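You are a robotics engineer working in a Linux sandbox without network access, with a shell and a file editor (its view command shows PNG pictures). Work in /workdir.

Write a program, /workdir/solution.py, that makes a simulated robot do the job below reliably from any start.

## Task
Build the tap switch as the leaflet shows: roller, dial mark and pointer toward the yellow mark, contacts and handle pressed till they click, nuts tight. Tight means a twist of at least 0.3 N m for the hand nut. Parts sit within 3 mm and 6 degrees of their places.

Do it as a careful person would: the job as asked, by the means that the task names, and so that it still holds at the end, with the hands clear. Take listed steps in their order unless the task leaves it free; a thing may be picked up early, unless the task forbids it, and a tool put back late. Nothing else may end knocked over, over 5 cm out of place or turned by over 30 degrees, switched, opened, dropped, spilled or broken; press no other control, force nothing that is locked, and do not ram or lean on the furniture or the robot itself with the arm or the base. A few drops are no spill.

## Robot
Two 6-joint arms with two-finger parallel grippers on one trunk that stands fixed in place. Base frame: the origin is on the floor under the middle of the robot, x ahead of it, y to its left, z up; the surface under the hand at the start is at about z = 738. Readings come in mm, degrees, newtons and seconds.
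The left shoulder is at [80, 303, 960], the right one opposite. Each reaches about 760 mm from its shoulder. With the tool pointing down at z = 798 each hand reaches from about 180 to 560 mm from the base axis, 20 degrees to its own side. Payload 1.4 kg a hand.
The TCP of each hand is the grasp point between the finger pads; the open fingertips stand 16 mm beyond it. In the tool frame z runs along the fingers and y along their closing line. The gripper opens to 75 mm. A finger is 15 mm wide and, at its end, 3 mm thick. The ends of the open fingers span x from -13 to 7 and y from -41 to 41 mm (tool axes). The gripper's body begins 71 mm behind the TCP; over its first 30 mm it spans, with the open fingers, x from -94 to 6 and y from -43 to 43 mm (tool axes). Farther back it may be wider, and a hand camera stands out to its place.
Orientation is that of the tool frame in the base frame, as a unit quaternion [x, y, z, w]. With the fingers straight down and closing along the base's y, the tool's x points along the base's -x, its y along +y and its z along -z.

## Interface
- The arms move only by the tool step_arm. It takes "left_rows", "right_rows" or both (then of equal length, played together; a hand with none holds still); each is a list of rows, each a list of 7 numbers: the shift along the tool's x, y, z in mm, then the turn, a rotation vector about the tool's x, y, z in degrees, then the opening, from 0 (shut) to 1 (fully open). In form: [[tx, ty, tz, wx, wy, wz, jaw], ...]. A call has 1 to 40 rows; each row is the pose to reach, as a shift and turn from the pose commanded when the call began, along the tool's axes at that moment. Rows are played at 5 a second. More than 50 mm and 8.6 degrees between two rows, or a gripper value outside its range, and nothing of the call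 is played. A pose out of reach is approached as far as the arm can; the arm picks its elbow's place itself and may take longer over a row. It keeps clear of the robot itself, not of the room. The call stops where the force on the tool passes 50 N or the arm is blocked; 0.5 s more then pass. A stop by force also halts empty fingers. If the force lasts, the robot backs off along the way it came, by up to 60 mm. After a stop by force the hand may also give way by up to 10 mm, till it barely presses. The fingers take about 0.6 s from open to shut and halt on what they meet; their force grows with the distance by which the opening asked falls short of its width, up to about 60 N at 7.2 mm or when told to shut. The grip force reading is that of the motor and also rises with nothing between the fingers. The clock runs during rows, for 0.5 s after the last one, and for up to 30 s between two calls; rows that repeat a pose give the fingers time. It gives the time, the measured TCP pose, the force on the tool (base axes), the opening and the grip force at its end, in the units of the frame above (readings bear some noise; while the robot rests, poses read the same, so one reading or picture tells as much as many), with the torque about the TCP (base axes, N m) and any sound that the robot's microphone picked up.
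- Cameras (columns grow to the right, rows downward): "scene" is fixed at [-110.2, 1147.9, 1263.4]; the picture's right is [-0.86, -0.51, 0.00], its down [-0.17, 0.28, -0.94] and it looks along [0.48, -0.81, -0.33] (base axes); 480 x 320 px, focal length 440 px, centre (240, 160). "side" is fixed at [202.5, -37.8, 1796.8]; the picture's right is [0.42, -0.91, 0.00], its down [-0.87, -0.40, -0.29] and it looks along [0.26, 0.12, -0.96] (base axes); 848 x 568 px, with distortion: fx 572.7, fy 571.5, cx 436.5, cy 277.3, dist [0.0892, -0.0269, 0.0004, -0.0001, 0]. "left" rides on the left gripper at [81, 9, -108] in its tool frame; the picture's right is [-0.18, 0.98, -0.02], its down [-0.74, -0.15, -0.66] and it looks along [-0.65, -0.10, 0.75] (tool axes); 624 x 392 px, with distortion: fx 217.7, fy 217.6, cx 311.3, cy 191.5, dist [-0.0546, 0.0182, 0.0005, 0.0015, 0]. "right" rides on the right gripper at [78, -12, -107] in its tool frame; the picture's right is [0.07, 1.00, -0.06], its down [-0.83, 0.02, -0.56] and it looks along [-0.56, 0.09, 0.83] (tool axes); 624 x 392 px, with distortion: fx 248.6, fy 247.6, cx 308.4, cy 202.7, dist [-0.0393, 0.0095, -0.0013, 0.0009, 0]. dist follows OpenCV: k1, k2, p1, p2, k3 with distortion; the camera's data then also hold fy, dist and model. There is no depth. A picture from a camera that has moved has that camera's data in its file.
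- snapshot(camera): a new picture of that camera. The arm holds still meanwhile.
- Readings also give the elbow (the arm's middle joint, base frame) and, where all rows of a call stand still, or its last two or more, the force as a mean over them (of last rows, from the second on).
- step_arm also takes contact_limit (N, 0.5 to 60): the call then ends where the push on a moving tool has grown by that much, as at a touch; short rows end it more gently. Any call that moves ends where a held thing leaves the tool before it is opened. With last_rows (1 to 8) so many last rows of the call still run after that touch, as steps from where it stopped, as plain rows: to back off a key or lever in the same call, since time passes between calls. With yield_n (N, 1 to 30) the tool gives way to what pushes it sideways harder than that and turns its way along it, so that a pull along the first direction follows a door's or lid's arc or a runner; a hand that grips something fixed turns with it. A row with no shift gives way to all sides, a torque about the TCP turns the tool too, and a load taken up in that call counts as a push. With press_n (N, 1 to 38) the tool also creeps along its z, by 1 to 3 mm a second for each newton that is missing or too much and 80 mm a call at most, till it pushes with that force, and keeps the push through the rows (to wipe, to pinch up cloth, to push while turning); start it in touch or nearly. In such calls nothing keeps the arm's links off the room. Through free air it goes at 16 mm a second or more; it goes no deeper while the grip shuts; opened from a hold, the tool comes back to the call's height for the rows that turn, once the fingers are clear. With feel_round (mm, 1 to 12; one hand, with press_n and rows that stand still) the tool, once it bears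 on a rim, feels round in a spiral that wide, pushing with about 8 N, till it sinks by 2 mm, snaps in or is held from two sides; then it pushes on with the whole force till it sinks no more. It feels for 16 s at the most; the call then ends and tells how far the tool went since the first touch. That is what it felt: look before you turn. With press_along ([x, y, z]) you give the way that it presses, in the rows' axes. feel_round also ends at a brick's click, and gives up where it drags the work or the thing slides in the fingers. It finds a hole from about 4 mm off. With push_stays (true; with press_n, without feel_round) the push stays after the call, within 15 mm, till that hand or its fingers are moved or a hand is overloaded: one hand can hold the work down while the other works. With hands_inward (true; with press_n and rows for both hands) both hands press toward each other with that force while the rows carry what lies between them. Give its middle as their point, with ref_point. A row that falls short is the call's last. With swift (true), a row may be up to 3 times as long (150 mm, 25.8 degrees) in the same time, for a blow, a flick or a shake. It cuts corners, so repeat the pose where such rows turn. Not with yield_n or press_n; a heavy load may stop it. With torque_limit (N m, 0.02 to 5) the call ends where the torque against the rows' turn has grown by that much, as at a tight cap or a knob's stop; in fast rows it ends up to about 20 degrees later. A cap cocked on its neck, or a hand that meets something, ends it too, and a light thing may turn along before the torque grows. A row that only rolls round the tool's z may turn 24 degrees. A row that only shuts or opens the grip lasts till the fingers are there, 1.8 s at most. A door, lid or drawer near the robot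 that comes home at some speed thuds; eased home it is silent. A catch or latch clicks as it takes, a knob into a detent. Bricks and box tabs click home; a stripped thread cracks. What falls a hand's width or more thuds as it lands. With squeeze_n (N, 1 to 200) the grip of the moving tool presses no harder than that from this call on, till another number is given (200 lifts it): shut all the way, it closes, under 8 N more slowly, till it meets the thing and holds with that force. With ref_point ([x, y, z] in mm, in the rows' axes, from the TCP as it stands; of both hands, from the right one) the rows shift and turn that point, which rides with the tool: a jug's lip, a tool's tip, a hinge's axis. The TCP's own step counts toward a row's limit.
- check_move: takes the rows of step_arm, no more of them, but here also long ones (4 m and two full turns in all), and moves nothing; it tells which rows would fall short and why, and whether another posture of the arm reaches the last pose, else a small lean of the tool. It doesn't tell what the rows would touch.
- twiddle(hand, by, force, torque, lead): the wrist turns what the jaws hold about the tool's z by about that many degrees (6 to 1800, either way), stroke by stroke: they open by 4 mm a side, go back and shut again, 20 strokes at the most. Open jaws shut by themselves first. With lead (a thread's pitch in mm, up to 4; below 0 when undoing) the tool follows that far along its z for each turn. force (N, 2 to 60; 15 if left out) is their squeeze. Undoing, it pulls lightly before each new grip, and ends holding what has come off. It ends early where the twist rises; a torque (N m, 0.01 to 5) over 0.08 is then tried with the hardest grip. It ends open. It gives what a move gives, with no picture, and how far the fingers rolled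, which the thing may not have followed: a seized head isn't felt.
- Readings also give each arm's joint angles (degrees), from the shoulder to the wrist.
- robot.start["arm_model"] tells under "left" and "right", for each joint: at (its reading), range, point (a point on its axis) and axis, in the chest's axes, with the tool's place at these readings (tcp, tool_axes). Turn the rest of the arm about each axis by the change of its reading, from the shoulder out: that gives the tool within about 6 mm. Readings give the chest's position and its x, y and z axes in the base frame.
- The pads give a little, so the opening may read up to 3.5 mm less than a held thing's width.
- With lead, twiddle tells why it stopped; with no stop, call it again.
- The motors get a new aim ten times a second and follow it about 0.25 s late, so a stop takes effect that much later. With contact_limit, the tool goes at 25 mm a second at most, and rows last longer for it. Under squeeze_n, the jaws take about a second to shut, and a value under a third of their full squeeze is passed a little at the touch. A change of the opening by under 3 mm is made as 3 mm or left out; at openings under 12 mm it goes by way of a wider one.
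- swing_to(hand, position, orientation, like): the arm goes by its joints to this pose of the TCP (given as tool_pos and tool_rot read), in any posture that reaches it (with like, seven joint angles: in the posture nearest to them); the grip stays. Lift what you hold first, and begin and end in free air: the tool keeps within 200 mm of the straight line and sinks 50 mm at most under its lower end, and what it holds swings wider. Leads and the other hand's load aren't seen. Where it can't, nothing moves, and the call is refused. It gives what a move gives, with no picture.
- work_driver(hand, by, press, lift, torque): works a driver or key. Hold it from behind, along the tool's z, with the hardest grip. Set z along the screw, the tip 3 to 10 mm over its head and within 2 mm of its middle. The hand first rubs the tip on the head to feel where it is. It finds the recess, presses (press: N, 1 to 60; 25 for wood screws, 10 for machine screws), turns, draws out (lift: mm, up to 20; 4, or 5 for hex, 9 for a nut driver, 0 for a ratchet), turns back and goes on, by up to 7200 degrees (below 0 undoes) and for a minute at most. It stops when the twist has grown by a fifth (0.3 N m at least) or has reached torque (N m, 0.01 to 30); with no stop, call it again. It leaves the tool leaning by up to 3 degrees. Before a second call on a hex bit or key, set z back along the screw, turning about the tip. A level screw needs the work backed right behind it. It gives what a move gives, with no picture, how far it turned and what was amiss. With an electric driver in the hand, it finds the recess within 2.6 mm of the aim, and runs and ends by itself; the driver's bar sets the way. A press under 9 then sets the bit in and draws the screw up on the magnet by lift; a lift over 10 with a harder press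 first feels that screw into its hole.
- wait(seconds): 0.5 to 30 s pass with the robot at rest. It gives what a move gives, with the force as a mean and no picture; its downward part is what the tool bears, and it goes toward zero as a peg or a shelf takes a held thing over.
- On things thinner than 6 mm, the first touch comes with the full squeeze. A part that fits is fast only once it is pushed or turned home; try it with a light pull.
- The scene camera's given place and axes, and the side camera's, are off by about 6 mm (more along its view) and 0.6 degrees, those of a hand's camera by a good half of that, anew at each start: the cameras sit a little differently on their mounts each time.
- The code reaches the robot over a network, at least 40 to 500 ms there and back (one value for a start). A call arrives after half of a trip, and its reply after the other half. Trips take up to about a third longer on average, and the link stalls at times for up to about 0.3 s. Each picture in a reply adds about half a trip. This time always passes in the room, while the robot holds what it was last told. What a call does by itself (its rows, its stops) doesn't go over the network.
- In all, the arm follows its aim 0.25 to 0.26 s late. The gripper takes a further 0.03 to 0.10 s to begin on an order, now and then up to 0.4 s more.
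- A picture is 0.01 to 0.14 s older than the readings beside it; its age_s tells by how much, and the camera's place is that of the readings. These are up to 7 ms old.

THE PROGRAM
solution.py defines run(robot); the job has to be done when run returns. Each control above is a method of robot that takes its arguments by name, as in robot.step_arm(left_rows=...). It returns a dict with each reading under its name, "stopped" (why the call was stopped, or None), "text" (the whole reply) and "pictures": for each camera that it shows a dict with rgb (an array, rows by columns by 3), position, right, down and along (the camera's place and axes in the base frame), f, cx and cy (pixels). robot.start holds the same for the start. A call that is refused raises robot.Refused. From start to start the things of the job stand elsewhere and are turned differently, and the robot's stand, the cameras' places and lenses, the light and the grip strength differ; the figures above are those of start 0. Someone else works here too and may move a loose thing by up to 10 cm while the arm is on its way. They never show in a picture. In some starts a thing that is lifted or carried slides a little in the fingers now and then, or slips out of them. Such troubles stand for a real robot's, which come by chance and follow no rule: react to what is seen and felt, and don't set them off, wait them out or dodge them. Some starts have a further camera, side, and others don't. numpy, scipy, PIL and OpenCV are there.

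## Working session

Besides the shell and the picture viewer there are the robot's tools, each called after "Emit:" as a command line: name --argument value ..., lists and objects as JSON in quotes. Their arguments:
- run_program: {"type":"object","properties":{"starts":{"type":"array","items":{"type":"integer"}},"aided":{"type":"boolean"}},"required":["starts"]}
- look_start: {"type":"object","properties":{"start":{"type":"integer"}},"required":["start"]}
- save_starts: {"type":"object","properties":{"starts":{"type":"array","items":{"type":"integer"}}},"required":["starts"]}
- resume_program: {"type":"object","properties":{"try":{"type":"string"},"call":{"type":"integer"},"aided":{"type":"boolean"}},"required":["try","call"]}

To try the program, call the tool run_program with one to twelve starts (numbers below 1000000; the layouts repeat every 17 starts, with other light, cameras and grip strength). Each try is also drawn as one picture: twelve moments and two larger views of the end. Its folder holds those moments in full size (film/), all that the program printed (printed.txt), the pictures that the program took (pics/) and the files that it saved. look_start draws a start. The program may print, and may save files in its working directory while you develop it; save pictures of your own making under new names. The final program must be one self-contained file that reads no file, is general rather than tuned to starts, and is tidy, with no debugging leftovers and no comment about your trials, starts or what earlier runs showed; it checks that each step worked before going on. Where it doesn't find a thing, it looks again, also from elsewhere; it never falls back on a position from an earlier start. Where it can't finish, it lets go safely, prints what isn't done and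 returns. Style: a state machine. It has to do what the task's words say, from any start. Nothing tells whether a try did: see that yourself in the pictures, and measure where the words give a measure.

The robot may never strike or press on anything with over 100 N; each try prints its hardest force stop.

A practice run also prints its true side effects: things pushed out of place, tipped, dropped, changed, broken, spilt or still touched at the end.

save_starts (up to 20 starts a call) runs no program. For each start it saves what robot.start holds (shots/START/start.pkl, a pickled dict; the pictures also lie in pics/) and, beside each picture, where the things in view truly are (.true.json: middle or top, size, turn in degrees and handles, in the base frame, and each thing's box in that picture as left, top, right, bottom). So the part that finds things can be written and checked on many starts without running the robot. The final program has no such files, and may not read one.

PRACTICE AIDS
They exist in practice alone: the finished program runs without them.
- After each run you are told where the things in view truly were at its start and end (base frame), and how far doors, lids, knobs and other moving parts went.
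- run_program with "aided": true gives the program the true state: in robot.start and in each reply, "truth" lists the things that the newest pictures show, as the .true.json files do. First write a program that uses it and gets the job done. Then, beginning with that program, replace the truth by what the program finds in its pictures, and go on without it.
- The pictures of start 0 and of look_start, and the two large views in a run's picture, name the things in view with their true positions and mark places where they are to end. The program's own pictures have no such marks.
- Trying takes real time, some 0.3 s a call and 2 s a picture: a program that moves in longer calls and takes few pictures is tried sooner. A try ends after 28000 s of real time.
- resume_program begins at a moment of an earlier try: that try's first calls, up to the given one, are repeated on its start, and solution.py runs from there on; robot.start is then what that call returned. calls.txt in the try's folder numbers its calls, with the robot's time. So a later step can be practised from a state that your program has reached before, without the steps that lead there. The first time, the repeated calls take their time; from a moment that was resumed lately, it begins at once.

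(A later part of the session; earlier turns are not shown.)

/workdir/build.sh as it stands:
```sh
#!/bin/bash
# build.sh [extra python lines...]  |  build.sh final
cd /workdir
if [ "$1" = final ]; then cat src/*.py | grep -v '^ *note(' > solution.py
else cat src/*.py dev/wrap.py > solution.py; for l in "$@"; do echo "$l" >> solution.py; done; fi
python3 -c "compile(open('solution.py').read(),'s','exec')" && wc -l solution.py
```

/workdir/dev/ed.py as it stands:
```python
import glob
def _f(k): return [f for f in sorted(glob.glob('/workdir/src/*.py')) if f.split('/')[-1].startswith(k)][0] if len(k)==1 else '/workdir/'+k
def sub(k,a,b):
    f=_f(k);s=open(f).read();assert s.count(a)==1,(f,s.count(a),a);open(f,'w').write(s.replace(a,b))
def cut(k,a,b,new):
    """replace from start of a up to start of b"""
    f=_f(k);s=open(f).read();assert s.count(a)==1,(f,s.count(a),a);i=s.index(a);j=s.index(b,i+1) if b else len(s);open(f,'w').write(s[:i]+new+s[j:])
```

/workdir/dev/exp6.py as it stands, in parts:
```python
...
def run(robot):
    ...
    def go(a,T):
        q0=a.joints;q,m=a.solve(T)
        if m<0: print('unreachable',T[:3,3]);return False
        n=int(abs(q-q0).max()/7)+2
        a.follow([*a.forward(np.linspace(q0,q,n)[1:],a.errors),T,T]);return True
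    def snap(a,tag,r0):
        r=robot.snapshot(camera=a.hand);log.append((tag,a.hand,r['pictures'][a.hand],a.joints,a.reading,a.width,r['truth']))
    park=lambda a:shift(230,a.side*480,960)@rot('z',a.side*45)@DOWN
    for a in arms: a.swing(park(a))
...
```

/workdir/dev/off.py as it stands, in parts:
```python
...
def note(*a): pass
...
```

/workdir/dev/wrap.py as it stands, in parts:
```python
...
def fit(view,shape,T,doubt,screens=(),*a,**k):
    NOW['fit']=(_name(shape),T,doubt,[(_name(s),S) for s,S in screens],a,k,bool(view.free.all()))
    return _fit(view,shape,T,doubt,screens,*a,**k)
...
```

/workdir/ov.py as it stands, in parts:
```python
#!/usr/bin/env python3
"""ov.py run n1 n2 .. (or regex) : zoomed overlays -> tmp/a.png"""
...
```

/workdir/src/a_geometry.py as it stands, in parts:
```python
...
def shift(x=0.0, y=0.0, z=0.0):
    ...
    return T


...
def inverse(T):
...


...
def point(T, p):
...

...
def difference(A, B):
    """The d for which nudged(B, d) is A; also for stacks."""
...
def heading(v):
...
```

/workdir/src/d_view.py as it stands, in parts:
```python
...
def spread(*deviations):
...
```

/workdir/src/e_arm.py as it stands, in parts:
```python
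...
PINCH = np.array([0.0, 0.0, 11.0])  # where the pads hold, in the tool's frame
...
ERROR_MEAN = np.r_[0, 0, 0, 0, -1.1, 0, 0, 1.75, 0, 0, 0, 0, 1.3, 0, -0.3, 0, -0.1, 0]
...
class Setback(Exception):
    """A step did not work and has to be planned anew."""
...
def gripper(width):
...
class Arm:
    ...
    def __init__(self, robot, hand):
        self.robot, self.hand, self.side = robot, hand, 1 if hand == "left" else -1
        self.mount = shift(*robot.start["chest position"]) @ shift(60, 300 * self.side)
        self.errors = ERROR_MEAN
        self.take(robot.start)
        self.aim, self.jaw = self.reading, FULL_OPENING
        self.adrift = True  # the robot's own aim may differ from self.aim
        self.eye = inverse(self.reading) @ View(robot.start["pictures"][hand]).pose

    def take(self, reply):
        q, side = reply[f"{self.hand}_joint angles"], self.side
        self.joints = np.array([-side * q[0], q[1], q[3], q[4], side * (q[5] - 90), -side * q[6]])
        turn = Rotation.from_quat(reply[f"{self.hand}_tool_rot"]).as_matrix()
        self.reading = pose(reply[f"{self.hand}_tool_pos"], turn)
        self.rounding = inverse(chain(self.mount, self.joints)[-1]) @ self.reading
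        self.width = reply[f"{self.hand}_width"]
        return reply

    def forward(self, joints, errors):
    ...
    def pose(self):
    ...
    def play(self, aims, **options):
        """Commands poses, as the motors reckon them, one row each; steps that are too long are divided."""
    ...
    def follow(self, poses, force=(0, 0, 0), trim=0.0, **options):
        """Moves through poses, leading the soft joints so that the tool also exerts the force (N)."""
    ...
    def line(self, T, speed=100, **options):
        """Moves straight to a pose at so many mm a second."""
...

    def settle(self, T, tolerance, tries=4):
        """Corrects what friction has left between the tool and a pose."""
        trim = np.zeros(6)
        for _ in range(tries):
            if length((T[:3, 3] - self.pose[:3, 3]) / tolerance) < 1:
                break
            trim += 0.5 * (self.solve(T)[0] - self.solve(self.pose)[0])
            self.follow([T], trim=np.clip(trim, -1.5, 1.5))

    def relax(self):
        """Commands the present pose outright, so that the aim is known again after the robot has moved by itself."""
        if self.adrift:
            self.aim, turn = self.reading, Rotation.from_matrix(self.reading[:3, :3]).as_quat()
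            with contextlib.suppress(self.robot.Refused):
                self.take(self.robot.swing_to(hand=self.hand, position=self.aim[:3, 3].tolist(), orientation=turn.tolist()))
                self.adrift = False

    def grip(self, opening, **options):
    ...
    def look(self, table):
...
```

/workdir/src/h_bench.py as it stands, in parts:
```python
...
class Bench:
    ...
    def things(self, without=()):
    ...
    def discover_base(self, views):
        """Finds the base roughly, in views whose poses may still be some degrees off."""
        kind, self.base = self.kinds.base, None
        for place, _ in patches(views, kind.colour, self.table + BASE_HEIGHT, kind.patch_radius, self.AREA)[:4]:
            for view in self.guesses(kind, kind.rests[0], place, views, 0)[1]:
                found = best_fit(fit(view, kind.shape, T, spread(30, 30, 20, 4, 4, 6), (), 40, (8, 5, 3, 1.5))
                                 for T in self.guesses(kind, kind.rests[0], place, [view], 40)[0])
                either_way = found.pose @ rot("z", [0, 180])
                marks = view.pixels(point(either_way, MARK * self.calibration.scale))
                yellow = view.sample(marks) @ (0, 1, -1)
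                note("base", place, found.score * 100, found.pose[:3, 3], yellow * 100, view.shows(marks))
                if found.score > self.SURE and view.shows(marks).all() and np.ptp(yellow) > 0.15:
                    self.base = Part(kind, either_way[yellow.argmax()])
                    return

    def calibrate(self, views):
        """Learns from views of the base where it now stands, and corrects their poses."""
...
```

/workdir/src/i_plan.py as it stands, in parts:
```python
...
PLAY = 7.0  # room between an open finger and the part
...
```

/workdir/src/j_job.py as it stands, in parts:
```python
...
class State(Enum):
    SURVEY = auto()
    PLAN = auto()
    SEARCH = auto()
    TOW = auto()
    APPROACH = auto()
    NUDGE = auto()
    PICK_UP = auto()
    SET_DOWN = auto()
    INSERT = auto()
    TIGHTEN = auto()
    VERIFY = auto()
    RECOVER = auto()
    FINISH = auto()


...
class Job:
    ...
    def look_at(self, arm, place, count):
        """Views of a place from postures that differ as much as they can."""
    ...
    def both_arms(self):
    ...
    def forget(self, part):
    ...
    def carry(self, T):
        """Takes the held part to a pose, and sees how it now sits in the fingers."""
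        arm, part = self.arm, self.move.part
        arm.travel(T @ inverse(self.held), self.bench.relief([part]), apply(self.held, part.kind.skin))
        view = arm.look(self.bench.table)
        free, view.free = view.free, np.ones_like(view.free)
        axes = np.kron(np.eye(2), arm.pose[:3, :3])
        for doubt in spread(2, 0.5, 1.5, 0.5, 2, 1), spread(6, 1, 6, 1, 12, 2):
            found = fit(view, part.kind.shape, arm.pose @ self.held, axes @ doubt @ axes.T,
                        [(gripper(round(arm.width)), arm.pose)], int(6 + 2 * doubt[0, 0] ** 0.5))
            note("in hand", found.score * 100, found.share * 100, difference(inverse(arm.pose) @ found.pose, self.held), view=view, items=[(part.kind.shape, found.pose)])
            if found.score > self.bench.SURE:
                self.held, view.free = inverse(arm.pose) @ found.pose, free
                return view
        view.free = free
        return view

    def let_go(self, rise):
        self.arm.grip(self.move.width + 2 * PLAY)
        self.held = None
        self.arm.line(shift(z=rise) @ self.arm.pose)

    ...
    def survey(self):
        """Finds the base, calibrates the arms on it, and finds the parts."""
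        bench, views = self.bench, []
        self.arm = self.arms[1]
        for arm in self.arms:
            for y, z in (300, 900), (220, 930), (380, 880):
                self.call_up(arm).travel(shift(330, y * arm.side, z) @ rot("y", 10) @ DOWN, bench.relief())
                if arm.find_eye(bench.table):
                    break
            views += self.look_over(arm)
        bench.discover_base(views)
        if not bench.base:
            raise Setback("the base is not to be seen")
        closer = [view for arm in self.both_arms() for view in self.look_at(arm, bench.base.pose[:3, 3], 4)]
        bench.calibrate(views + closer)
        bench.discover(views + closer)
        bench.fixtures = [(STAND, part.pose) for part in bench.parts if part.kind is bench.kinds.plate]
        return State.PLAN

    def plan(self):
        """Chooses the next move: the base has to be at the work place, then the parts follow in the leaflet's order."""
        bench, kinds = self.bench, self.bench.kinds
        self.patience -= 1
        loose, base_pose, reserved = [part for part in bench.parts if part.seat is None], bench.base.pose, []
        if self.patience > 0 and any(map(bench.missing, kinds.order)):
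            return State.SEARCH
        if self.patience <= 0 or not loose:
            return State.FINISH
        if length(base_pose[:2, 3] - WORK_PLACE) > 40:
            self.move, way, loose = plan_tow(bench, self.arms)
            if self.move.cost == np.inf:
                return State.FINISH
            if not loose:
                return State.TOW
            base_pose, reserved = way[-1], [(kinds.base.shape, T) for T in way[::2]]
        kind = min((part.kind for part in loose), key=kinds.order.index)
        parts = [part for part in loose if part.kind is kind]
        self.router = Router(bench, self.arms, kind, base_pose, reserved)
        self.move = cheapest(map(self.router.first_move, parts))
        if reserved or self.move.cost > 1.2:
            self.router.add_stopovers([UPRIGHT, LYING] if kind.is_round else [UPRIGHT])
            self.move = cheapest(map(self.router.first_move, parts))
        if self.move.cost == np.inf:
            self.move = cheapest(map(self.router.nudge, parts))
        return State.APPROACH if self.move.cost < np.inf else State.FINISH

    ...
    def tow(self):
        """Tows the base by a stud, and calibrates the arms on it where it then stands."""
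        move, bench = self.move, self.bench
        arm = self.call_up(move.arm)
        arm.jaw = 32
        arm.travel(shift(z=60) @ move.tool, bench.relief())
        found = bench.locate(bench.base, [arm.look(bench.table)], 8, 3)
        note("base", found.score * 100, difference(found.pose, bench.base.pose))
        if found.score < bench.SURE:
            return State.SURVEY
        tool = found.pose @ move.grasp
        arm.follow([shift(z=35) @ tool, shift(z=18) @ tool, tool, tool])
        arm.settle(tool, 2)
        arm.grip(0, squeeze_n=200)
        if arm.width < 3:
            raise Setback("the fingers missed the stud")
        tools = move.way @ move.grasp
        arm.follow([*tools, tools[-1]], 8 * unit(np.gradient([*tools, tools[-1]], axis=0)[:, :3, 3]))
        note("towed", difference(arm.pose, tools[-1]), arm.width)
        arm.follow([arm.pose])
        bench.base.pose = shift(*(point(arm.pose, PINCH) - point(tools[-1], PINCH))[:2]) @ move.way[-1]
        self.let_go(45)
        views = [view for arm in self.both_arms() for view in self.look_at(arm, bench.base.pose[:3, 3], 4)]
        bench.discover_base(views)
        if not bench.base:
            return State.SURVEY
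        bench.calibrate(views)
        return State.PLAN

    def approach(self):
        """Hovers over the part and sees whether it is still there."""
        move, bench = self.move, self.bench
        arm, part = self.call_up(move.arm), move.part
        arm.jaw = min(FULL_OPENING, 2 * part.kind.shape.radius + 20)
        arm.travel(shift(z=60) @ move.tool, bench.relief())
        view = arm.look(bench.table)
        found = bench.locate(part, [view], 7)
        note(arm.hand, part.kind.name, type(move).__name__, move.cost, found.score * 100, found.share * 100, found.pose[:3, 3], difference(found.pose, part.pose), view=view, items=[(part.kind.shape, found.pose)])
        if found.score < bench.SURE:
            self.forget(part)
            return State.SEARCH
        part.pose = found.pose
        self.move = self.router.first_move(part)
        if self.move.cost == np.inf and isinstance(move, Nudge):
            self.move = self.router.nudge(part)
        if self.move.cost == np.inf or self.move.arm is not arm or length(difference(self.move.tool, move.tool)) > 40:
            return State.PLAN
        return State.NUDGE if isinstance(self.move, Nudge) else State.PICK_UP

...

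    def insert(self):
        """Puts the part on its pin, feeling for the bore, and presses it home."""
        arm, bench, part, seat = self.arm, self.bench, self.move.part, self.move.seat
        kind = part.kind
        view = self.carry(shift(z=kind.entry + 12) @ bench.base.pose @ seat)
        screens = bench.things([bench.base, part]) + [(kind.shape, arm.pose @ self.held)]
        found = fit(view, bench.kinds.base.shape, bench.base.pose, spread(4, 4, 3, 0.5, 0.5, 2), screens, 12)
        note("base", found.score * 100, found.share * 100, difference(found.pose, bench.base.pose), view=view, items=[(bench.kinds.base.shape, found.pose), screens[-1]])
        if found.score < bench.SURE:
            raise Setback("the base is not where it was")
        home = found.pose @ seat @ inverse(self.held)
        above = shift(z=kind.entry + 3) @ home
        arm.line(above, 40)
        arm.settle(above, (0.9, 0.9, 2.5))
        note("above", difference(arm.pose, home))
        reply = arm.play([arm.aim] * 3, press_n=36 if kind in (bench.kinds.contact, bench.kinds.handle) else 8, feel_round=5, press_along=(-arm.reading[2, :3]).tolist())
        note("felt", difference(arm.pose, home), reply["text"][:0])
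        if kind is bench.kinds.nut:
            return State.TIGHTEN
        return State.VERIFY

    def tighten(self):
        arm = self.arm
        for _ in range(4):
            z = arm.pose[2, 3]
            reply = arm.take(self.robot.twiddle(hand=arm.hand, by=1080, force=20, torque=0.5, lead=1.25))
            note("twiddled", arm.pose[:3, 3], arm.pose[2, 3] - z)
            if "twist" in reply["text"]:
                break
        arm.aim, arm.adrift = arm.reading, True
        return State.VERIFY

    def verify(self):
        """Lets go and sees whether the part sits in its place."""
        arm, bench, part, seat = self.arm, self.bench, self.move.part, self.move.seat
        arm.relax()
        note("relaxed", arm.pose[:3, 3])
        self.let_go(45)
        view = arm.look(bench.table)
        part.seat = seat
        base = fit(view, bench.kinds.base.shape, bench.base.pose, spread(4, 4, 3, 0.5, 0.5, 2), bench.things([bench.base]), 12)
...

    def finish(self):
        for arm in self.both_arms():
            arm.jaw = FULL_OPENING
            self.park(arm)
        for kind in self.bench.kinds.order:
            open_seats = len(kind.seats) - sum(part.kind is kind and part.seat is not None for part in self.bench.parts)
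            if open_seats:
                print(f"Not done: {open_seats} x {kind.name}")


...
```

View /workdir/tmp/a.png

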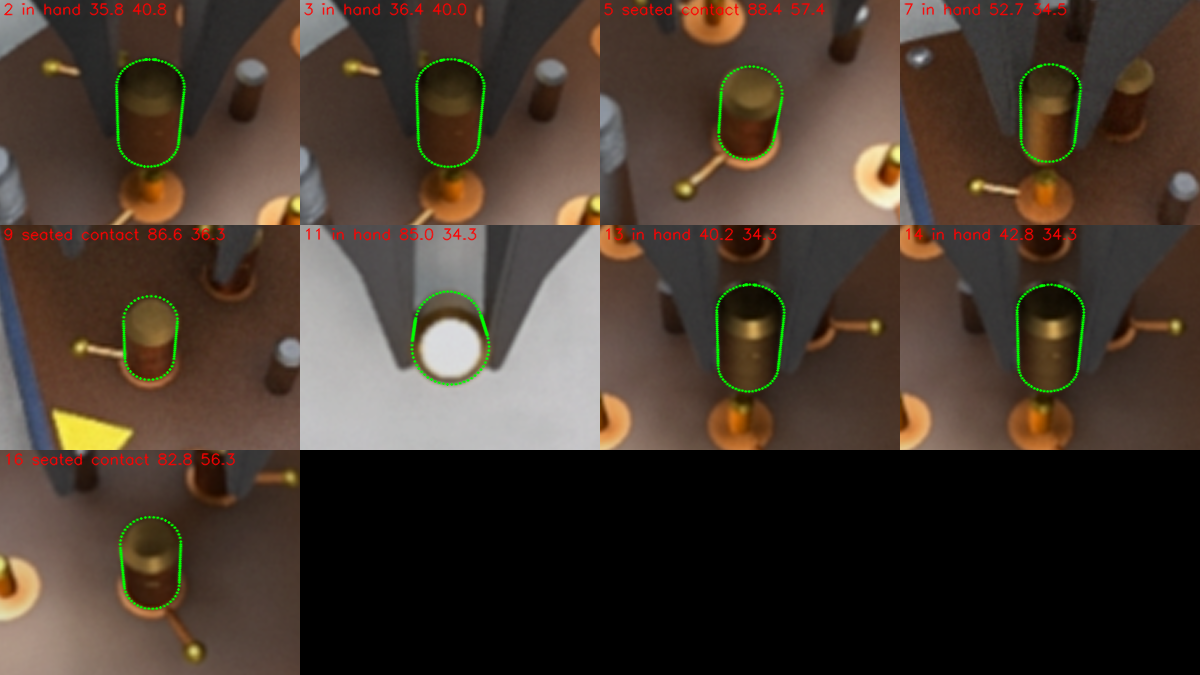

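```bash
cd /workdir
python3 - <<'E'
exec(open('/workdir/dev/ed.py').read())
sub('e','''        self.errors = ERROR_MEAN
        self.take''','''        self.errors, self.heard = ERROR_MEAN, ""
        self.take''')
sub('e','''        self.width = reply[f"{self.hand}_width"]
''','''        self.width = reply[f"{self.hand}_width"]
        self.heard += str(reply.get("heard", ""))
''')
sub('e','''    def relax(self):''','''    def lower(self, home):
        """Sinks toward a pose in steps till it is there or held up, and tells how far above it the tool stays."""
        while True:
            aim = max(self.pose[2, 3] - home[2, 3] - 11, -3)
            self.line(shift(z=aim) @ home, 25)
            height = self.pose[2, 3] - home[2, 3]
            note("lower", aim, difference(self.pose, home))
            if aim == -3 or height > aim + 4:
                return height

    def push_down(self, force):
        """Builds up a push where the tool stands, and takes it off again."""
        ramp = force * np.array([0.2, 0.4, 0.6, 0.8, 1, 1, 1, 1, 0.7, 0.4, 0.1, 0])
        self.follow([self.pose] * len(ramp), np.outer(ramp, (0, 0, -1)))

    def feel_round(self):
        self.play([self.aim] * 3, press_n=8, feel_round=5, press_along=(-self.pose[2, :3]).tolist())
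        self.relax()

    def relax(self):''')
sub('j','''    SURVEY = auto()
''','''    SURVEY = auto()
    FIND_BASE = auto()
''')
sub('j','''    INSERT = auto()
''','''    INSERT = auto()
    PRESS = auto()
''')
cut('j','''        for doubt in spread(2, 0.5''','''    def let_go(''','''        kept, slid = (fit(view, part.kind.shape, arm.pose @ self.held, axes @ doubt @ axes.T,
                          [(gripper(round(arm.width)), arm.pose)], slide)
                      for doubt, slide in ((spread(2, 0.5, 1.5, 0.5, 2, 1), 8), (spread(6, 1, 6, 1, 12, 2), 20)))
        found = slid if slid.score > kept.score + 0.12 else kept
        note("in hand", kept.score * 100, slid.score * 100, found.share * 100, difference(inverse(arm.pose) @ found.pose, self.held), arm.width, view=view, items=[(part.kind.shape, found.pose)])
        if found.score < 0.2:
            raise Setback(f"the {part.kind.name} doesn't sit right in the fingers")
        self.held, view.free = inverse(arm.pose) @ found.pose, free
        return view

''')
sub('j','''    def plan(self):''','''    def find_base(self):
        """Calibrates the arms on the base, after it has been moved."""
        bench, place = self.bench, self.bench.base.pose[:3, 3]
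        views = [view for arm in self.both_arms() for view in self.look_at(arm, place, 4)]
        if not bench.discover_base(views):
            return State.SURVEY
        bench.calibrate(views)
        return State.PLAN

    def plan(self):''')
sub('j','''        bench.discover_base(views)
        if not bench.base:
            raise''','''        if not bench.discover_base(views):
            raise''')
sub('h','kind, self.base = self.kinds.base, None','kind = self.kinds.base')
sub('h','''                    return

''','''                    return True
        return False

''')
cut('j','''        note("towed"''','''    def approach(''','''        note("towed", difference(arm.pose, tools[-1]), arm.width)
        arm.settle(tools[-1], 8, 3, 6)
        note("towed", difference(arm.pose, tools[-1]), arm.width, move.way[-1][:2, 3], heading(move.way[-1][:2, 0]))
        arm.follow([arm.pose])
        bench.base.pose = shift(*(point(arm.pose, PINCH) - point(tools[-1], PINCH))[:2]) @ move.way[-1]
        self.let_go(45)
        return State.FIND_BASE

''')
sub('j','''"""Tows the base by a stud, and calibrates the arms on it where it then stands."""''','''"""Tows the base by a stud."""''')
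sub('j','''            return State.SURVEY
        tool = found''','''            return State.FIND_BASE
        tool = found''')
sub('e','def settle(self, T, tolerance, tries=4):','def settle(self, T, tolerance, tries=4, most=1.5):')
sub('e','np.clip(trim, -1.5, 1.5)','np.clip(trim, -most, most)')
cut('j','''    def insert(self):''','''    def finish(''','''    def insert(self):
        """Puts the part on its pin, feeling for the bore if it doesn't slide on at once."""
        arm, bench, part, seat = self.arm, self.bench, self.move.part, self.move.seat
        kind, arm.heard = part.kind, ""
        view = self.carry(shift(z=kind.entry + 12) @ bench.base.pose @ seat)
        screens = bench.things([bench.base, part]) + [(kind.shape, arm.pose @ self.held)]
        found = fit(view, bench.kinds.base.shape, bench.base.pose, spread(4, 4, 3, 0.5, 0.5, 2), screens, 12)
        note("base", found.score * 100, found.share * 100, difference(found.pose, bench.base.pose), view=view, items=[screens[-1], (bench.kinds.base.shape, found.pose)])
        if found.score < bench.SURE:
            raise Setback("the base is not where it was")
        home = self.home = found.pose @ seat @ inverse(self.held)
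        above = shift(z=kind.entry + 3) @ home
        arm.line(above, 40)
        arm.settle(above, (0.9, 0.9, 2.5))
        note("above", difference(arm.pose, home))
        for _ in range(3):
            if arm.lower(home) < (kind.entry + 3 if kind is bench.kinds.nut else 3):
                return {bench.kinds.nut: State.TIGHTEN, bench.kinds.contact: State.PRESS, bench.kinds.handle: State.PRESS}.get(kind, State.VERIFY)
            arm.follow([arm.pose])
            arm.feel_round()
            note("felt", difference(arm.pose, home))
            home = shift(*(point(arm.pose @ self.held, (0, 0, 0)) - point(home @ self.held, (0, 0, 0)))[:2]) @ home
        raise Setback(f"the {kind.name} doesn't go on")

    def press(self):
        """Presses harder and harder till the part clicks."""
        arm = self.arm
        arm.grip(0, squeeze_n=200)
        for force in (16, 28, 38, 44):
            if "snap" not in arm.heard:
                arm.push_down(force)
                note("pressed", force, difference(arm.pose, self.home), arm.heard)
        return State.VERIFY

    def tighten(self):
        arm = self.arm
        arm.follow([arm.pose])
        for _ in range(8):
            reply = arm.take(self.robot.twiddle(hand=arm.hand, by=720, force=20, torque=0.5, lead=1.25))
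            note("twiddled", difference(arm.pose, self.home))
            if reply["stopped"]:
                break
        arm.aim, arm.adrift, arm.jaw = arm.reading, True, arm.width
        return State.VERIFY

    def verify(self):
        """Lets go and sees whether the part sits in its place."""
        arm, bench, part, seat = self.arm, self.bench, self.move.part, self.move.seat
        arm.relax()
        self.let_go(45)
        view = arm.look(bench.table)
        part.seat = seat
        base = fit(view, bench.kinds.base.shape, bench.base.pose, spread(4, 4, 3, 0.5, 0.5, 2), bench.things([bench.base]), 12)
        found = fit(view, part.kind.shape, base.pose @ seat, spread(0.4, 0.4, 6, 0.5, 0.5, 3), bench.things([part]), 12)
        note("seated", part.kind.name, base.score * 100, found.score * 100, difference(found.pose, base.pose @ seat), view=view, items=[(part.kind.shape, found.pose)], loud=1)
        return State.PLAN

    def recover(self):
        """Puts back what the hand still holds, or else has the part looked for."""
        arm, move = self.arm, self.move
        if not self.bench.base:
            return State.SURVEY
        arm.relax()
        if self.held is not None and arm.width > 4:
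            arm.line(shift(z=move.part.kind.entry + 10) @ arm.pose, 40)
            move.way = move.way[:1]
            return State.SET_DOWN
        if self.held is not None:
            move.part.pose = arm.pose @ self.held
        arm.grip(max(arm.width + 2 * PLAY, arm.jaw))
        arm.line(shift(z=45) @ arm.pose)
        self.held = None
        if move and move.part and move.part.seat is None:
            self.forget(move.part)
        return State.PLAN

''')
E
./build.sh; cat > lg.sh <<'E'
#!/bin/bash
# lg.sh run [regex]
grep -v ' STATE ' /workdir/runs/$1/notes.txt | grep -E "${2:-.}" | sed -E 's/ +/ /g; s/\[ /[/g; s/ \]/]/g; s/array//g; s/-0\.([] ])/0\1/g; s/\.([] ,])/\1/g' | cut -c1-${W:-170}
E
chmod +x lg.sh
```

```text
1572 solution.py
```

Emit:
run_program --starts '[9,14,11,3]' --aided true

```text
start 9: the program ran to its end; ended at 2212 s after 640 calls; force stops 0; side effects: none; picture: runs/015_start9/film.png
truly, at the start (base frame, mm): tap switch base middle [506.0, -113.0, 776.0], turned -71.0 degrees; rotor middle [586.0, 245.0, 764.0], turned -88.0 degrees; spacer middle [556.0, 120.0, 753.0], turned -117.0 degrees; spacer middle [352.0, -152.0, 753.0], turned 92.0 degrees; dial plate middle [569.0, -343.0, 750.0], turned -102.0 degrees; fixed contact middle [338.0, 77.0, 739.0], turned -83.0 degrees; fixed contact middle [400.0, 43.0, 739.0], turned 133.0 degrees; fixed contact middle [478.0, 116.0, 739.0], turned -24.0 degrees; fixed contact middle [482.0, -393.0, 739.0], turned -163.0 degrees; fixed contact middle [439.0, 256.0, 739.0], turned 111.0 degrees; fixed contact middle [572.0, 171.0, 739.0], turned -138.0 degrees; hand nut middle [314.0, -45.0, 741.0], turned 59.0 degrees; hand nut middle [406.0, -356.0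, 741.0], turned 64.0 degrees; pointer handle middle [621.0, -117.0, 744.0], turned 164.0 degrees
truly, at the end (base frame, mm): tap switch base middle [345.0, 13.0, 776.0], turned -35.0 degrees; rotor middle [586.0, 245.0, 764.0], turned -88.0 degrees; spacer middle [556.0, 120.0, 753.0], turned -117.0 degrees; spacer middle [352.0, -152.0, 753.0], turned 92.0 degrees; dial plate middle [569.0, -343.0, 750.0], turned -102.0 degrees; fixed contact middle [313.0, -2.0, 770.0], turned 139.0 degrees; fixed contact middle [347.0, 48.0, 770.0], turned -13.0 degrees; fixed contact middle [379.0, 182.0, 739.0], turned 32.0 degrees; fixed contact middle [342.0, -22.0, 770.0], turned 95.0 degrees; fixed contact middle [316.0, 33.0, 770.0], turned -18.0 degrees; fixed contact middle [572.0, 171.0, 739.0], turned -138.0 degrees; hand nut middle [373.0, -254.0, 741.0], turned 64.0 degrees; hand nut middle [406.0, -356.0, 741.0], turned 64.0 degrees; pointer handle middle [621.0, -117.0, 744.0], turned 164.0 degrees
Not done: 2 x contact
Not done: 1 x rotor
Not done: 2 x spacer
Not done: 1 x dial plate
Not done: 2 x hand nut
Not done: 1 x handle

start 14: the program ran to its end; ended at 559 s after 253 calls; force stops 0; side effects: none; picture: runs/015_start14/film.png
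truly, at the start (base frame, mm): tap switch base middle [447.0, -28.0, 781.0], turned -178.0 degrees; rotor middle [433.0, 164.0, 769.0], turned 95.0 degrees; spacer middle [293.0, 233.0, 757.0], turned 177.0 degrees; spacer middle [675.0, 9.0, 757.0], turned -86.0 degrees; dial plate middle [647.0, -255.0, 754.0], turned -100.0 degrees; fixed contact middle [630.0, -93.0, 743.0], turned 133.0 degrees; fixed contact middle [430.0, 294.0, 743.0], turned -6.0 degrees; fixed contact middle [524.0, 123.0, 743.0], turned 126.0 degrees; fixed contact middle [630.0, 168.0, 743.0], turned -158.0 degrees; fixed contact middle [626.0, 12.0, 743.0], turned 86.0 degrees; fixed contact middle [521.0, 415.0, 743.0], turned 49.0 degrees; hand nut middle [465.0, -206.0, 745.0], turned 30.0 degrees; hand nut middle [375.0, -375.0, 745.0], turned -25.0 degrees; pointer handle middle [521.0, -202.0, 748.0], turned 178.0 degrees
truly, at the end (base frame, mm): tap switch base middle [447.0, -28.0, 781.0], turned -178.0 degrees; rotor middle [433.0, 164.0, 769.0], turned 95.0 degrees; spacer middle [293.0, 233.0, 757.0], turned 177.0 degrees; spacer middle [675.0, 9.0, 757.0], turned -86.0 degrees; dial plate middle [647.0, -255.0, 754.0], turned -100.0 degrees; fixed contact middle [630.0, -93.0, 743.0], turned 133.0 degrees; fixed contact middle [430.0, 294.0, 743.0], turned -6.0 degrees; fixed contact middle [524.0, 123.0, 743.0], turned 126.0 degrees; fixed contact middle [630.0, 168.0, 743.0], turned -158.0 degrees; fixed contact middle [626.0, 12.0, 743.0], turned 86.0 degrees; fixed contact middle [521.0, 415.0, 743.0], turned 49.0 degrees; hand nut middle [465.0, -206.0, 745.0], turned 30.0 degrees; hand nut middle [375.0, -375.0, 745.0], turned -25.0 degrees; pointer handle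 middle [521.0, -202.0, 748.0], turned 178.0 degrees
Not done: 6 x contact
Not done: 1 x rotor
Not done: 2 x spacer
Not done: 1 x dial plate
Not done: 2 x hand nut
Not done: 1 x handle

start 11: the program ran to its end; ended at 1797 s after 520 calls; force stops 0; side effects: none; picture: runs/015_start11/film.png
truly, at the start (base frame, mm): tap switch base middle [404.0, -116.0, 781.0], turned -4.0 degrees; rotor middle [563.0, 29.0, 768.0], turned -110.0 degrees; spacer middle [407.0, 170.0, 756.0], turned 95.0 degrees; spacer middle [590.0, 115.0, 756.0], turned 161.0 degrees; dial plate middle [640.0, -328.0, 750.0], turned -89.0 degrees; fixed contact middle [384.0, -291.0, 740.0], turned 42.0 degrees; fixed contact middle [535.0, 202.0, 740.0], turned -23.0 degrees; fixed contact middle [390.0, 221.0, 740.0], turned -168.0 degrees; fixed contact middle [584.0, -107.0, 740.0], turned -17.0 degrees; fixed contact middle [380.0, -395.0, 740.0], turned 48.0 degrees; fixed contact middle [625.0, -28.0, 740.0], turned -151.0 degrees; hand nut middle [408.0, 99.0, 742.0], turned -44.0 degrees; hand nut middle [561.0, 76.0, 742.0], turned -157.0 degrees; pointer handle middle [526.0, -286.0, 745.0], turned 25.0 degrees
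truly, at the end (base frame, mm): tap switch base middle [310.0, -13.0, 781.0], turned -52.0 degrees; rotor middle [563.0, 29.0, 768.0], turned -110.0 degrees; spacer middle [407.0, 170.0, 756.0], turned 95.0 degrees; spacer middle [590.0, 115.0, 756.0], turned 161.0 degrees; dial plate middle [640.0, -328.0, 750.0], turned -89.0 degrees; fixed contact middle [214.0, -281.0, 740.0], turned 106.0 degrees; fixed contact middle [413.0, 218.0, 740.0], turned 100.0 degrees; fixed contact middle [287.0, 17.0, 774.0], turned -105.0 degrees; fixed contact middle [226.0, -248.0, 740.0], turned -121.0 degrees; fixed contact middle [215.0, -329.0, 740.0], turned 22.0 degrees; fixed contact middle [652.0, -87.0, 740.0], turned -51.0 degrees; hand nut middle [408.0, 99.0, 742.0], turned -44.0 degrees; hand nut middle [561.0, 76.0, 742.0], turned -157.0 degrees; pointer handle middle [526.0, -286.0, 745.0], turned 25.0 degrees
SEARCH: the right arm fell short of its aim
APPROACH: the right arm fell short of its aim
SEARCH: the right arm fell short of its aim
APPROACH: the right arm fell short of its aim
SEARCH: the right arm fell short of its aim
APPROACH: the right arm fell short of its aim
SEARCH: the right arm fell short of its aim
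APPROACH: the right arm fell short of its aim
SEARCH: the right arm fell short of its aim
APPROACH: the right arm fell short of its aim
SEARCH: the right arm fell short of its aim
APPROACH: the right arm fell short of its aim
SEARCH: the right arm fell short of its aim
APPROACH: the right arm fell short of its aim
SEARCH: the right arm fell short of its aim
SEARCH: the right arm fell short of its aim
APPROACH: the right arm fell short of its aim
APPROACH: the right arm fell short of its aim
APPROACH: the right arm fell short of its aim
APPROACH: the right arm fell short of its aim
Not done: 5 x contact
Not done: 1 x rotor
Not done: 2 x spacer
Not done: 1 x dial plate
Not done: 2 x hand nut
Not done: 1 x handle

start 3: the program ran to its end; ended at 954 s after 322 calls; force stops 0; side effects: none; picture: runs/015_start3/film.png
truly, at the start (base frame, mm): tap switch base middle [576.0, 246.0, 776.0], turned -92.0 degrees; rotor middle [482.0, 408.0, 764.0], turned 97.0 degrees; spacer middle [614.0, 382.0, 752.0], turned -177.0 degrees; spacer middle [499.0, -73.0, 752.0], turned 135.0 degrees; dial plate middle [687.0, -111.0, 749.0], turned -87.0 degrees; fixed contact middle [568.0, -187.0, 738.0], turned 70.0 degrees; fixed contact middle [469.0, 359.0, 738.0], turned 55.0 degrees; fixed contact middle [655.0, 420.0, 738.0], turned -37.0 degrees; fixed contact middle [610.0, -66.0, 738.0], turned 10.0 degrees; fixed contact middle [531.0, 397.0, 738.0], turned -85.0 degrees; fixed contact middle [504.0, -200.0, 738.0], turned -55.0 degrees; hand nut middle [520.0, 443.0, 740.0], turned 66.0 degrees; hand nut middle [395.0, 407.0, 740.0], turned 166.0 degrees; pointer handle middle [380.0, 72.0, 743.0], turned 56.0 degrees
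truly, at the end (base frame, mm): tap switch base middle [317.0, 8.0, 776.0], turned -146.0 degrees; rotor middle [420.0, 412.0, 764.0], turned 91.0 degrees; spacer middle [614.0, 382.0, 752.0], turned -177.0 degrees; spacer middle [499.0, -73.0, 752.0], turned 135.0 degrees; dial plate middle [687.0, -111.0, 749.0], turned -87.0 degrees; fixed contact middle [568.0, -187.0, 738.0], turned 70.0 degrees; fixed contact middle [251.0, 414.0, 738.0], turned 17.0 degrees; fixed contact middle [234.0, 338.0, 738.0], turned -130.0 degrees; fixed contact middle [610.0, -66.0, 738.0], turned 10.0 degrees; fixed contact middle [286.0, 24.0, 769.0], turned -1.0 degrees; fixed contact middle [504.0, -200.0, 738.0], turned -55.0 degrees; hand nut middle [520.0, 443.0, 740.0], turned 66.0 degrees; hand nut middle [386.0, 412.0, 740.0], turned 164.0 degrees; pointer handle middle [293.0, 247.0, 743.0], turned 164.0 degrees
SEARCH: the left arm fell short of its aim
SEARCH: the left arm fell short of its aim
APPROACH: the left arm fell short of its aim
SEARCH: the left arm fell short of its aim
Not done: 5 x contact
Not done: 1 x rotor
Not done: 2 x spacer
Not done: 1 x dial plate
Not done: 2 x hand nut
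Not done: 1 x handle
```

```bash
cd /workdir; ./lg.sh 015_start9 | grep -vE ' (down|lower|above) ' | sed -n 12,110p | cut -c1-140
```

```text
63 167s left contact Nudge 3.3 86.1 100.0 [327.1 85.2 736.2] [1 1 -1.1 0 0 0.5] [ov2]
71 192s contact [(1.09, ([290, 109, 738]), -0.0)]
73 202s left contact Move 1.6 86.5 100.0 [368 -68.1 737.5] [1.8 -1.1 0.5 0 0 0.1] [ov3]
75 206s gripped 12.5 13.6 [-0.8 -1.4 2 0 -0.1 -0.1]
77 214s in hand 85.4 85.1 34.3 [-0.6 -0.1 -0.8 0 -1.3 -0.1] 12.5 [ov4]
78 217s set [2.2 0.8 1.8 0.3 -0.5 -0.1] [390 140 730.8] [3.1 3.4 1.8 10.2 -3.2 0]
83 233s right contact Move 1.6 86.6 100.0 [293.1 109 736.6] [3 0.4 -1.1 0 0 1.4] [ov5]
85 237s gripped 12.5 13.6 [-1.7 1.1 0.9 0.3 0.3 0.1]
88 248s in hand 72.3 74.2 58.2 [-0.1 -0.1 0.4 0 -0.9 0.2] 12.5 [ov6]
89 250s set [-1 0.4 1.1 0.5 0.4 -0.1] [250 -140 730.8] [0 -1.3 1.1 -7.6 -4.4 -0.1]
94 262s left hand nut Move 1.3 74.0 100.0 [303.2 -47.8 730.9] [-0.1 1.1 -0.3 0 0 -1.6] [ov7]
97 273s right hand nut Move 1.3 79.4 100.0 [302.7 -50 731.4] [-0.5 -2.2 0.5 0 0 0.5] [ov8]
99 277s gripped 26.2 27.2 [-0.2 0.7 -0.8 0 0.2 0]
101 280s in hand 65.1 69.1 68.6 [0.1 0 0 0 -0.6 0] 26.2 [ov9]
102 283s set [-0.2 -0.1 0.3 -0.1 -0.2 0.2] [360 -260 730.8] [-0.2 -0.1 0.3 -0.1 -0.2 0.2]
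106 289s base 82.0 [-1.4 -0.1 -0.1 0.2 0 0]
109 298s towed [13.2 4.6 -3.2 1.8 -1.8 -1.4] 7.2
111 300s towed [5.6 2.3 -2.5 0.5 -1 -0.2] 7.2 [320 0] -38.8
131 367s base [328.8 13.2] 85.1 [335.4 9.2 758] [99.5 11.5] [True True]
131 367s calibrated 8 8 96.9 732.8 [334.8 9 -34.8] [-3 1.5 3.6 -0.1 -1.3 0.2 0.1 1.8 0.7 0.2 -1.8 -2.9 0.9 0.2 -1.7 0.2 -0.1 0] [3 -1.5 -2.3
133 373s left contact Move 0.1 84.7 100.0 [396.2 143.5 730.2] [4 2.7 -0.6 0 0 5.6] [ov10]
135 378s gripped 12.5 13.6 [-1.8 -0.6 -0.4 0 0.2 0]
137 382s in hand 64.8 63.8 37.1 [0 0 -0.1 0 0.2 0] 12.5 [ov11]
137 382s base 87.3 80.1 [-1.9 -0.6 -0.4 0 0.1 -0.1] [ov12]
142 391s pressed 16 [0.3 0.8 -0.6 0.2 0 0] 
143 394s pressed 28 [0.2 1 -1.9 0.2 0 0.3] snap
146 397s seated contact 88.3 44.6 [0.1 0 -1.4 0 0 -0.1] [ov13]
149 406s right contact Move 0.1 85.2 100.0 [252.3 -140.1 730] [3.3 -0.5 -0.8 0 0 3] [ov14]
151 411s gripped 12.5 13.6 [-1.9 0.2 -0.7 -0.2 0 0.1]
153 418s in hand 34.9 34.7 35.1 [-0.7 0.1 -0.2 0 0 0] 12.5 [ov15]
153 418s base 86.6 62.1 [1 -0.7 -0.3 -0.2 0.1 -0.1] [ov16]
159 428s pressed 16 [-0.7 0.6 -1.2 0 0.3 0] 
160 431s pressed 28 [-1.3 1.1 -2.2 0.6 0.8 -0.1] snap
163 434s seated contact 86.8 43.6 [0 0.1 -2.1 0 0 -0.1] [ov17]
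165 442s right contact Move 1.6 86.7 100.0 [482.2 -396.1 738] [0.8 1.4 1.2 0 0 0.9] [ov18]
167 446s gripped 12.5 13.6 [-0.5 -0.1 0.8 0.2 -0.1 -0.1]
169 452s in hand 77.2 72.8 29.6 [0.5 0.1 -0.1 0.1 -0.7 0.2] 12.5 [ov19]
170 454s set [-0.7 0.1 -1.3 0 0 -0.2] [250 -120 732.8] [0 -2.4 -1.3 -9.3 -2.5 -0.2]
174 460s right contact Move 0.1 85.5 100.0 [250.4 -122.1 731.9] [1.1 -2.2 -0.9 0 0 5.7] [ov20]
176 464s gripped 12.5 13.6 [-0.8 0 -0.5 -0.1 -0.1 0.1]
178 471s in hand 41.0 40.0 41.4 [0.5 0.2 0 0.1 0 0] 12.5 [ov21]
178 471s base 85.2 74.7 [0.4 -0.5 -0.4 -0.1 0.1 -0.2] [ov22]
183 480s pressed 16 [-0.4 0.5 1.4 -0.1 -0.4 0] 
184 484s pressed 28 [-0.1 -0.3 1.1 -0.4 -0.5 -0.2] 
185 487s pressed 38 [-0.2 -0.5 -0.3 -0.4 -0.4 -0.4] snap
188 490s seated contact 84.2 64.3 [0 -0.1 0.6 -0.1 0 0.1] [ov23]
191 503s left contact Nudge 3.6 72.6 100.0 [432.7 262.4 736.2] [6.2 -0.3 0.3 0 0 -0.6] [ov24]
201 543s contact [(1.13, ([373, 226, 740]), -0.0)]
203 553s left contact Nudge 3.4 81.8 100.0 [372.4 223.8 738.9] [-0.4 -2.2 -1.3 0 0 -0.2] [ov25]
211 581s contact [(1.16, ([334, 230, 739]), -0.0)]
213 588s left contact Nudge 4.8 73.3 100.0 [555.2 159 737.5] [-19.2 -16.4 -0.8 -121.3 133 0] [ov26]
215 597s left contact Nudge 9.4 87.3 100.0 [332.1 229.8 738.1] [-1.6 -0.3 -1.3 0 0 -0.4] [ov27]
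224 627s contact [(1.12, ([308, 231, 742]), 0.0)]
226 636s left contact Move 1.5 86.5 100.0 [307.8 231.3 740.9] [0.3 -0.1 -1.2 0 0 0] [ov28]
228 640s gripped 12.5 13.6 [-2.1 -0.2 0.3 -0.2 0.2 0.2]
230 646s in hand 81.2 81.4 30.3 [0.5 0 0.1 -0.1 -0.3 -0.2] 12.5 [ov29]
231 649s set [0.1 0.9 1.4 0 -0.1 0.2] [390 140 732.8] [0.8 3.3 1.4 8.8 -2.5 0.2]
235 654s left contact Move 0.1 83.2 100.0 [392.5 142.4 731.8] [2.4 1.6 -1 0 0 4.2] [ov30]
237 659s gripped 12.5 13.6 [-2.4 0.6 -1.9 0.3 0.3 -0.1]
239 662s in hand 47.3 45.5 32.4 [-1 0.1 -0.3 0.1 0.2 0] 12.5 [ov31]
239 662s base 86.6 71.9 [-1.3 0.6 -0.5 -0.2 0.3 -0.1] [ov32]
245 672s pressed 16 [-0.5 -0.3 0.6 -0.1 -0.2 0] 
246 675s pressed 28 [-0.7 -0.5 -0.5 0.1 -0.3 0.2] snap
249 678s seated contact 85.9 66.8 [0 0 -0.4 -0.1 0 0] [ov33]
251 684s left contact Nudge 10.7 84.7 100.0 [457.4 117.6 737.7] [-2.1 1.8 -0.2 0 0 0.3] [ov34]
259 708s contact [(1.09, ([397, 149, 741]), -0.0)]
261 713s left contact Nudge 10.1 79.2 100.0 [396.1 147.9 738.5] [-0.7 -1.2 -2.1 0 0 1] [ov35]
270 750s contact [(1.12, ([363, 189, 741]), -0.0)]
274 769s right contact Move 1.8 87.0 100.0 [368 191.4 741] [5.1 2.7 0.1 0 0 0.5] [ov36]
278 786s left contact Nudge 3.2 74.8 100.0 [362.9 188.8 738.7] [-5.1 -2.7 -2.3 0 0 -0.1] [ov37]
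282 801s right contact Move 1.8 86.4 100.0 [367.5 192.7 740.2] [4.6 3.9 1.5 0 0 0.8] [ov38]
286 818s left contact Nudge 3.2 72.5 100.0 [363 188.7 738.5] [-4.4 -4 -1.7 0 0 -0.7] [ov39]
290 833s right contact Move 1.8 86.6 100.0 [367.3 193 740.1] [4.3 4.3 1.6 0 0 0.5] [ov40]
294 850s left contact Nudge 3.2 73.7 100.0 [375 168.8 738.3] [7.7 -24.1 -1.8 -152.8 -95.2 0] [ov41]
296 854s left contact Move 1.5 87.5 100.0 [362.1 190.2 739.1] [-12.9 21.3 0.8 153.3 94.2 0] [ov42]
300 872s right contact Move 1.8 86.4 100.0 [368.5 192.5 740.7] [6.4 2.4 1.6 0 0 0.5] [ov43]
304 888s left contact Nudge 3.2 73.4 100.0 [362.6 188.6 738.5] [-5.9 -4 -2.2 0 0 -0.3] [ov44]
308 904s right contact Move 1.8 86.7 100.0 [367.4 192.8 740.2] [4.8 4.2 1.7 0 0 0.1] [ov45]
312 920s left contact Nudge 3.2 74.0 100.0 [363.1 188.6 738.3] [-4.3 -4.2 -2 0 0 0] [ov46]
316 936s right contact Move 1.8 86.5 100.0 [367.3 193 739.9] [4.2 4.4 1.6 0 0 0.2] [ov47]
320 952s left contact Nudge 3.2 73.7 100.0 [363 188.4 738.3] [-4.4 -4.6 -1.6 0 0 -0.3] [ov48]
324 968s right contact Move 1.8 86.9 100.0 [366.9 192.8 740.1] [3.9 4.4 1.8 0 0 0.5] [ov49]
328 984s left contact Nudge 3.2 73.1 100.0 [375 169.1 738.2] [8.2 -23.7 -1.9 -152.9 -95 0] [ov50]
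330 989s left contact Move 1.5 87.1 100.0 [362 189.9 739.1] [-13 20.8 0.9 153.2 94.5 0] [ov51]
334 1007s right contact Move 1.8 86.6 100.0 [367.7 192.4 740.1] [5.7 2.5 1 0 0 0.2] [ov52]
338 1023s left contact Nudge 3.2 73.6 100.0 [363 188.6 738.4] [-4.7 -3.8 -1.7 0 0 -0.1] [ov53]
342 1039s right contact Move 1.8 86.6 100.0 [367.8 192.6 740.1] [4.8 3.9 1.7 0 0 0.3] [ov54]
346 1055s left contact Nudge 3.2 74.2 100.0 [362.9 188.6 738.4] [-4.9 -4 -1.7 0 0 -0.2] [ov55]
350 1071s right contact Move 1.8 86.4 100.0 [367.5 193.5 740] [4.6 5 1.6 0 0 0.2] [ov56]
354 1087s left contact Nudge 3.2 75.4 100.0 [363 188.3 738.1] [-4.5 -5.2 -1.9 0 0 -0.2] [ov57]
358 1103s right contact Move 1.8 86.6 100.0 [367.7 193.2 740.2] [4.7 4.9 2.1 0 0 0.4] [ov58]
362 1119s left contact Nudge 3.2 72.5 100.0 [375 168.8 738.5] [7.3 -24.5 -1.7 -152.6 -95.4 0] [ov59]
364 1123s left contact Move 1.5 87.4 100.0 [362.2 190.1 739.3] [-12.8 21.4 0.8 153.2 94.4 0] [ov60]
368 1142s right contact Move 1.8 86.4 100.0 [367.7 192.8 740.4] [5.5 2.7 1.2 0 0 0.6] [ov61]
372 1158s left contact Nudge 3.2 73.3 100.0 [374.9 168.9 738.6] [7.2 -23.9 -1.8 -152.8 -95.1 0] [ov62]
374 1162s left contact Move 1.5 87.7 100.0 [362.2 190.1 739.4] [-12.6 21.2 0.8 153.2 94.4 -0.1] [ov63]
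378 1180s right contact Move 1.8 86.7 100.0 [368 192.4 740.4] [5.8 2.3 1.1 0 0 0.1] [ov64]
382 1197s left contact Nudge 3.2 72.8 100.0 [362.7 188.8 738.6] [-5.2 -3.6 -1.8 0 0 0.4] [ov65]
386 1213s right contact Move 1.8 86.6 100.0 [367.7 193.4 739.9] [4.9 4.6 1.3 0 0 0.1] [ov66]
```

```bash
cd /workdir && W=220 ./lg.sh 015_start14 | head -24
```

```text
34 61s base [476 -21] 84.7 [457.9 -16.4 755.7] [37.5 1.5] [False True]
34 61s base [476 -21] 68.4 [474.1 -35 754.7] [47.9 1.3] [True True]
51 125s calibrated 20 16 97.9 735.5 [438.6 -32.8 -178.1] [1.2 0.1 1.1 -0.2 -0.9 -0.4 -0.1 1.7 -0.4 2.4 0.6 1.6 1.2 0.4 0.6 0.1 -0.2 0] [-1.2 -0.1 -0.5 0.3 -1.2 0.5 0.2 1.3 0.2 1.9 -2.6 -3.1 1.2 -0.4 -1 -0.1 -0.3 0]
51 125s dial plate [(1.07, ([637, -260, 752]), 1.0), (0.48, ([741, -154, 750]), 1.0), (0.36, ([484, -200, 750]), 1.0)]
51 125s rotor [(0.99, ([414, 163, 734]), 1.0)]
51 125s handle [(1.1, ([513, -206, 737]), 1.0), (0.46, ([450, -210, 736]), 1.0)]
51 125s spacer [(1.02, ([675, 5, 733]), 1.0), (0.76, ([285, 232, 734]), 1.0), (0.47, ([731, -103, 736]), 1.0), (0.43, ([736, -94, 736]), 1.0)]
51 125s hand nut [(1.17, ([457, -211, 736]), 1.0), (0.57, ([448, -202, 750]), 0.0), (0.42, ([736, -94, 751]), -0.0), (0.39, ([736, -29, 750]), 0.0)]
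51 125s contact [(1.16, ([633, -108, 743]), 0.0), (1.15, ([637, 168, 742]), 0.0), (1.13, ([526, 111, 741]), -0.0), (1.07, ([621, -4, 743]), -0.0), (0.8, ([526, 422, 738]), 0.0), (0.5, ([623, 164, 735]), 1.0), (0.49, ([62
51 125s hand nut [(0.42, ([736, -94, 751]), -0.0), (0.39, ([736, -29, 750]), 0.0), (0.38, ([732, -112, 736]), 1.0)]
51 125s contact [(0.46, ([742, -143, 742]), 0.0), (0.34, ([724, -141, 736]), 1.0), (0.33, ([759, 166, 742]), 0.0)]
76 192s hand nut [(0.59, ([365, -380, 736]), 1.0), (0.46, ([732, -106, 750]), 0.0), (0.44, ([724, -189, 750]), 0.0)]
76 192s contact [(0.81, ([414, 294, 741]), -0.0), (0.46, ([751, -136, 741]), -0.0), (0.44, ([746, -139, 743]), 0.0)]
76 192s hand nut [(0.59, ([365, -380, 736]), 1.0), (0.46, ([732, -106, 750]), 0.0), (0.44, ([724, -189, 750]), 0.0)]
101 245s hand nut [(0.58, ([366, -381, 735]), 1.0), (0.51, ([724, -187, 750]), 0.0), (0.44, ([735, -88, 750]), 0.0)]
101 245s hand nut [(0.58, ([366, -381, 735]), 1.0), (0.51, ([724, -187, 750]), 0.0), (0.44, ([735, -88, 750]), 0.0)]
126 295s hand nut [(0.58, ([366, -381, 735]), 1.0), (0.46, ([725, -189, 750]), 0.0), (0.43, ([735, -88, 750]), 0.0)]
126 295s hand nut [(0.58, ([366, -381, 735]), 1.0), (0.46, ([725, -189, 750]), 0.0), (0.43, ([735, -88, 750]), 0.0)]
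151 345s hand nut [(0.58, ([365, -381, 735]), 1.0), (0.45, ([725, -163, 750]), 0.0), (0.43, ([735, -88, 750]), 0.0)]
151 345s hand nut [(0.58, ([365, -381, 735]), 1.0), (0.45, ([725, -163, 750]), 0.0), (0.43, ([735, -88, 750]), 0.0)]
176 396s hand nut [(0.58, ([365, -380, 736]), 1.0), (0.46, ([726, -192, 750]), 0.0), (0.39, ([737, -89, 751]), -0.0)]
176 396s hand nut [(0.58, ([365, -380, 736]), 1.0), (0.46, ([726, -192, 750]), 0.0), (0.39, ([737, -89, 751]), -0.0)]
201 446s hand nut [(0.57, ([365, -380, 736]), 1.0), (0.51, ([725, -188, 750]), 0.0), (0.47, ([735, -88, 751]), 0.0)]
201 446s hand nut [(0.57, ([365, -380, 736]), 1.0), (0.51, ([725, -188, 750]), 0.0), (0.47, ([735, -88, 751]), 0.0)]
```

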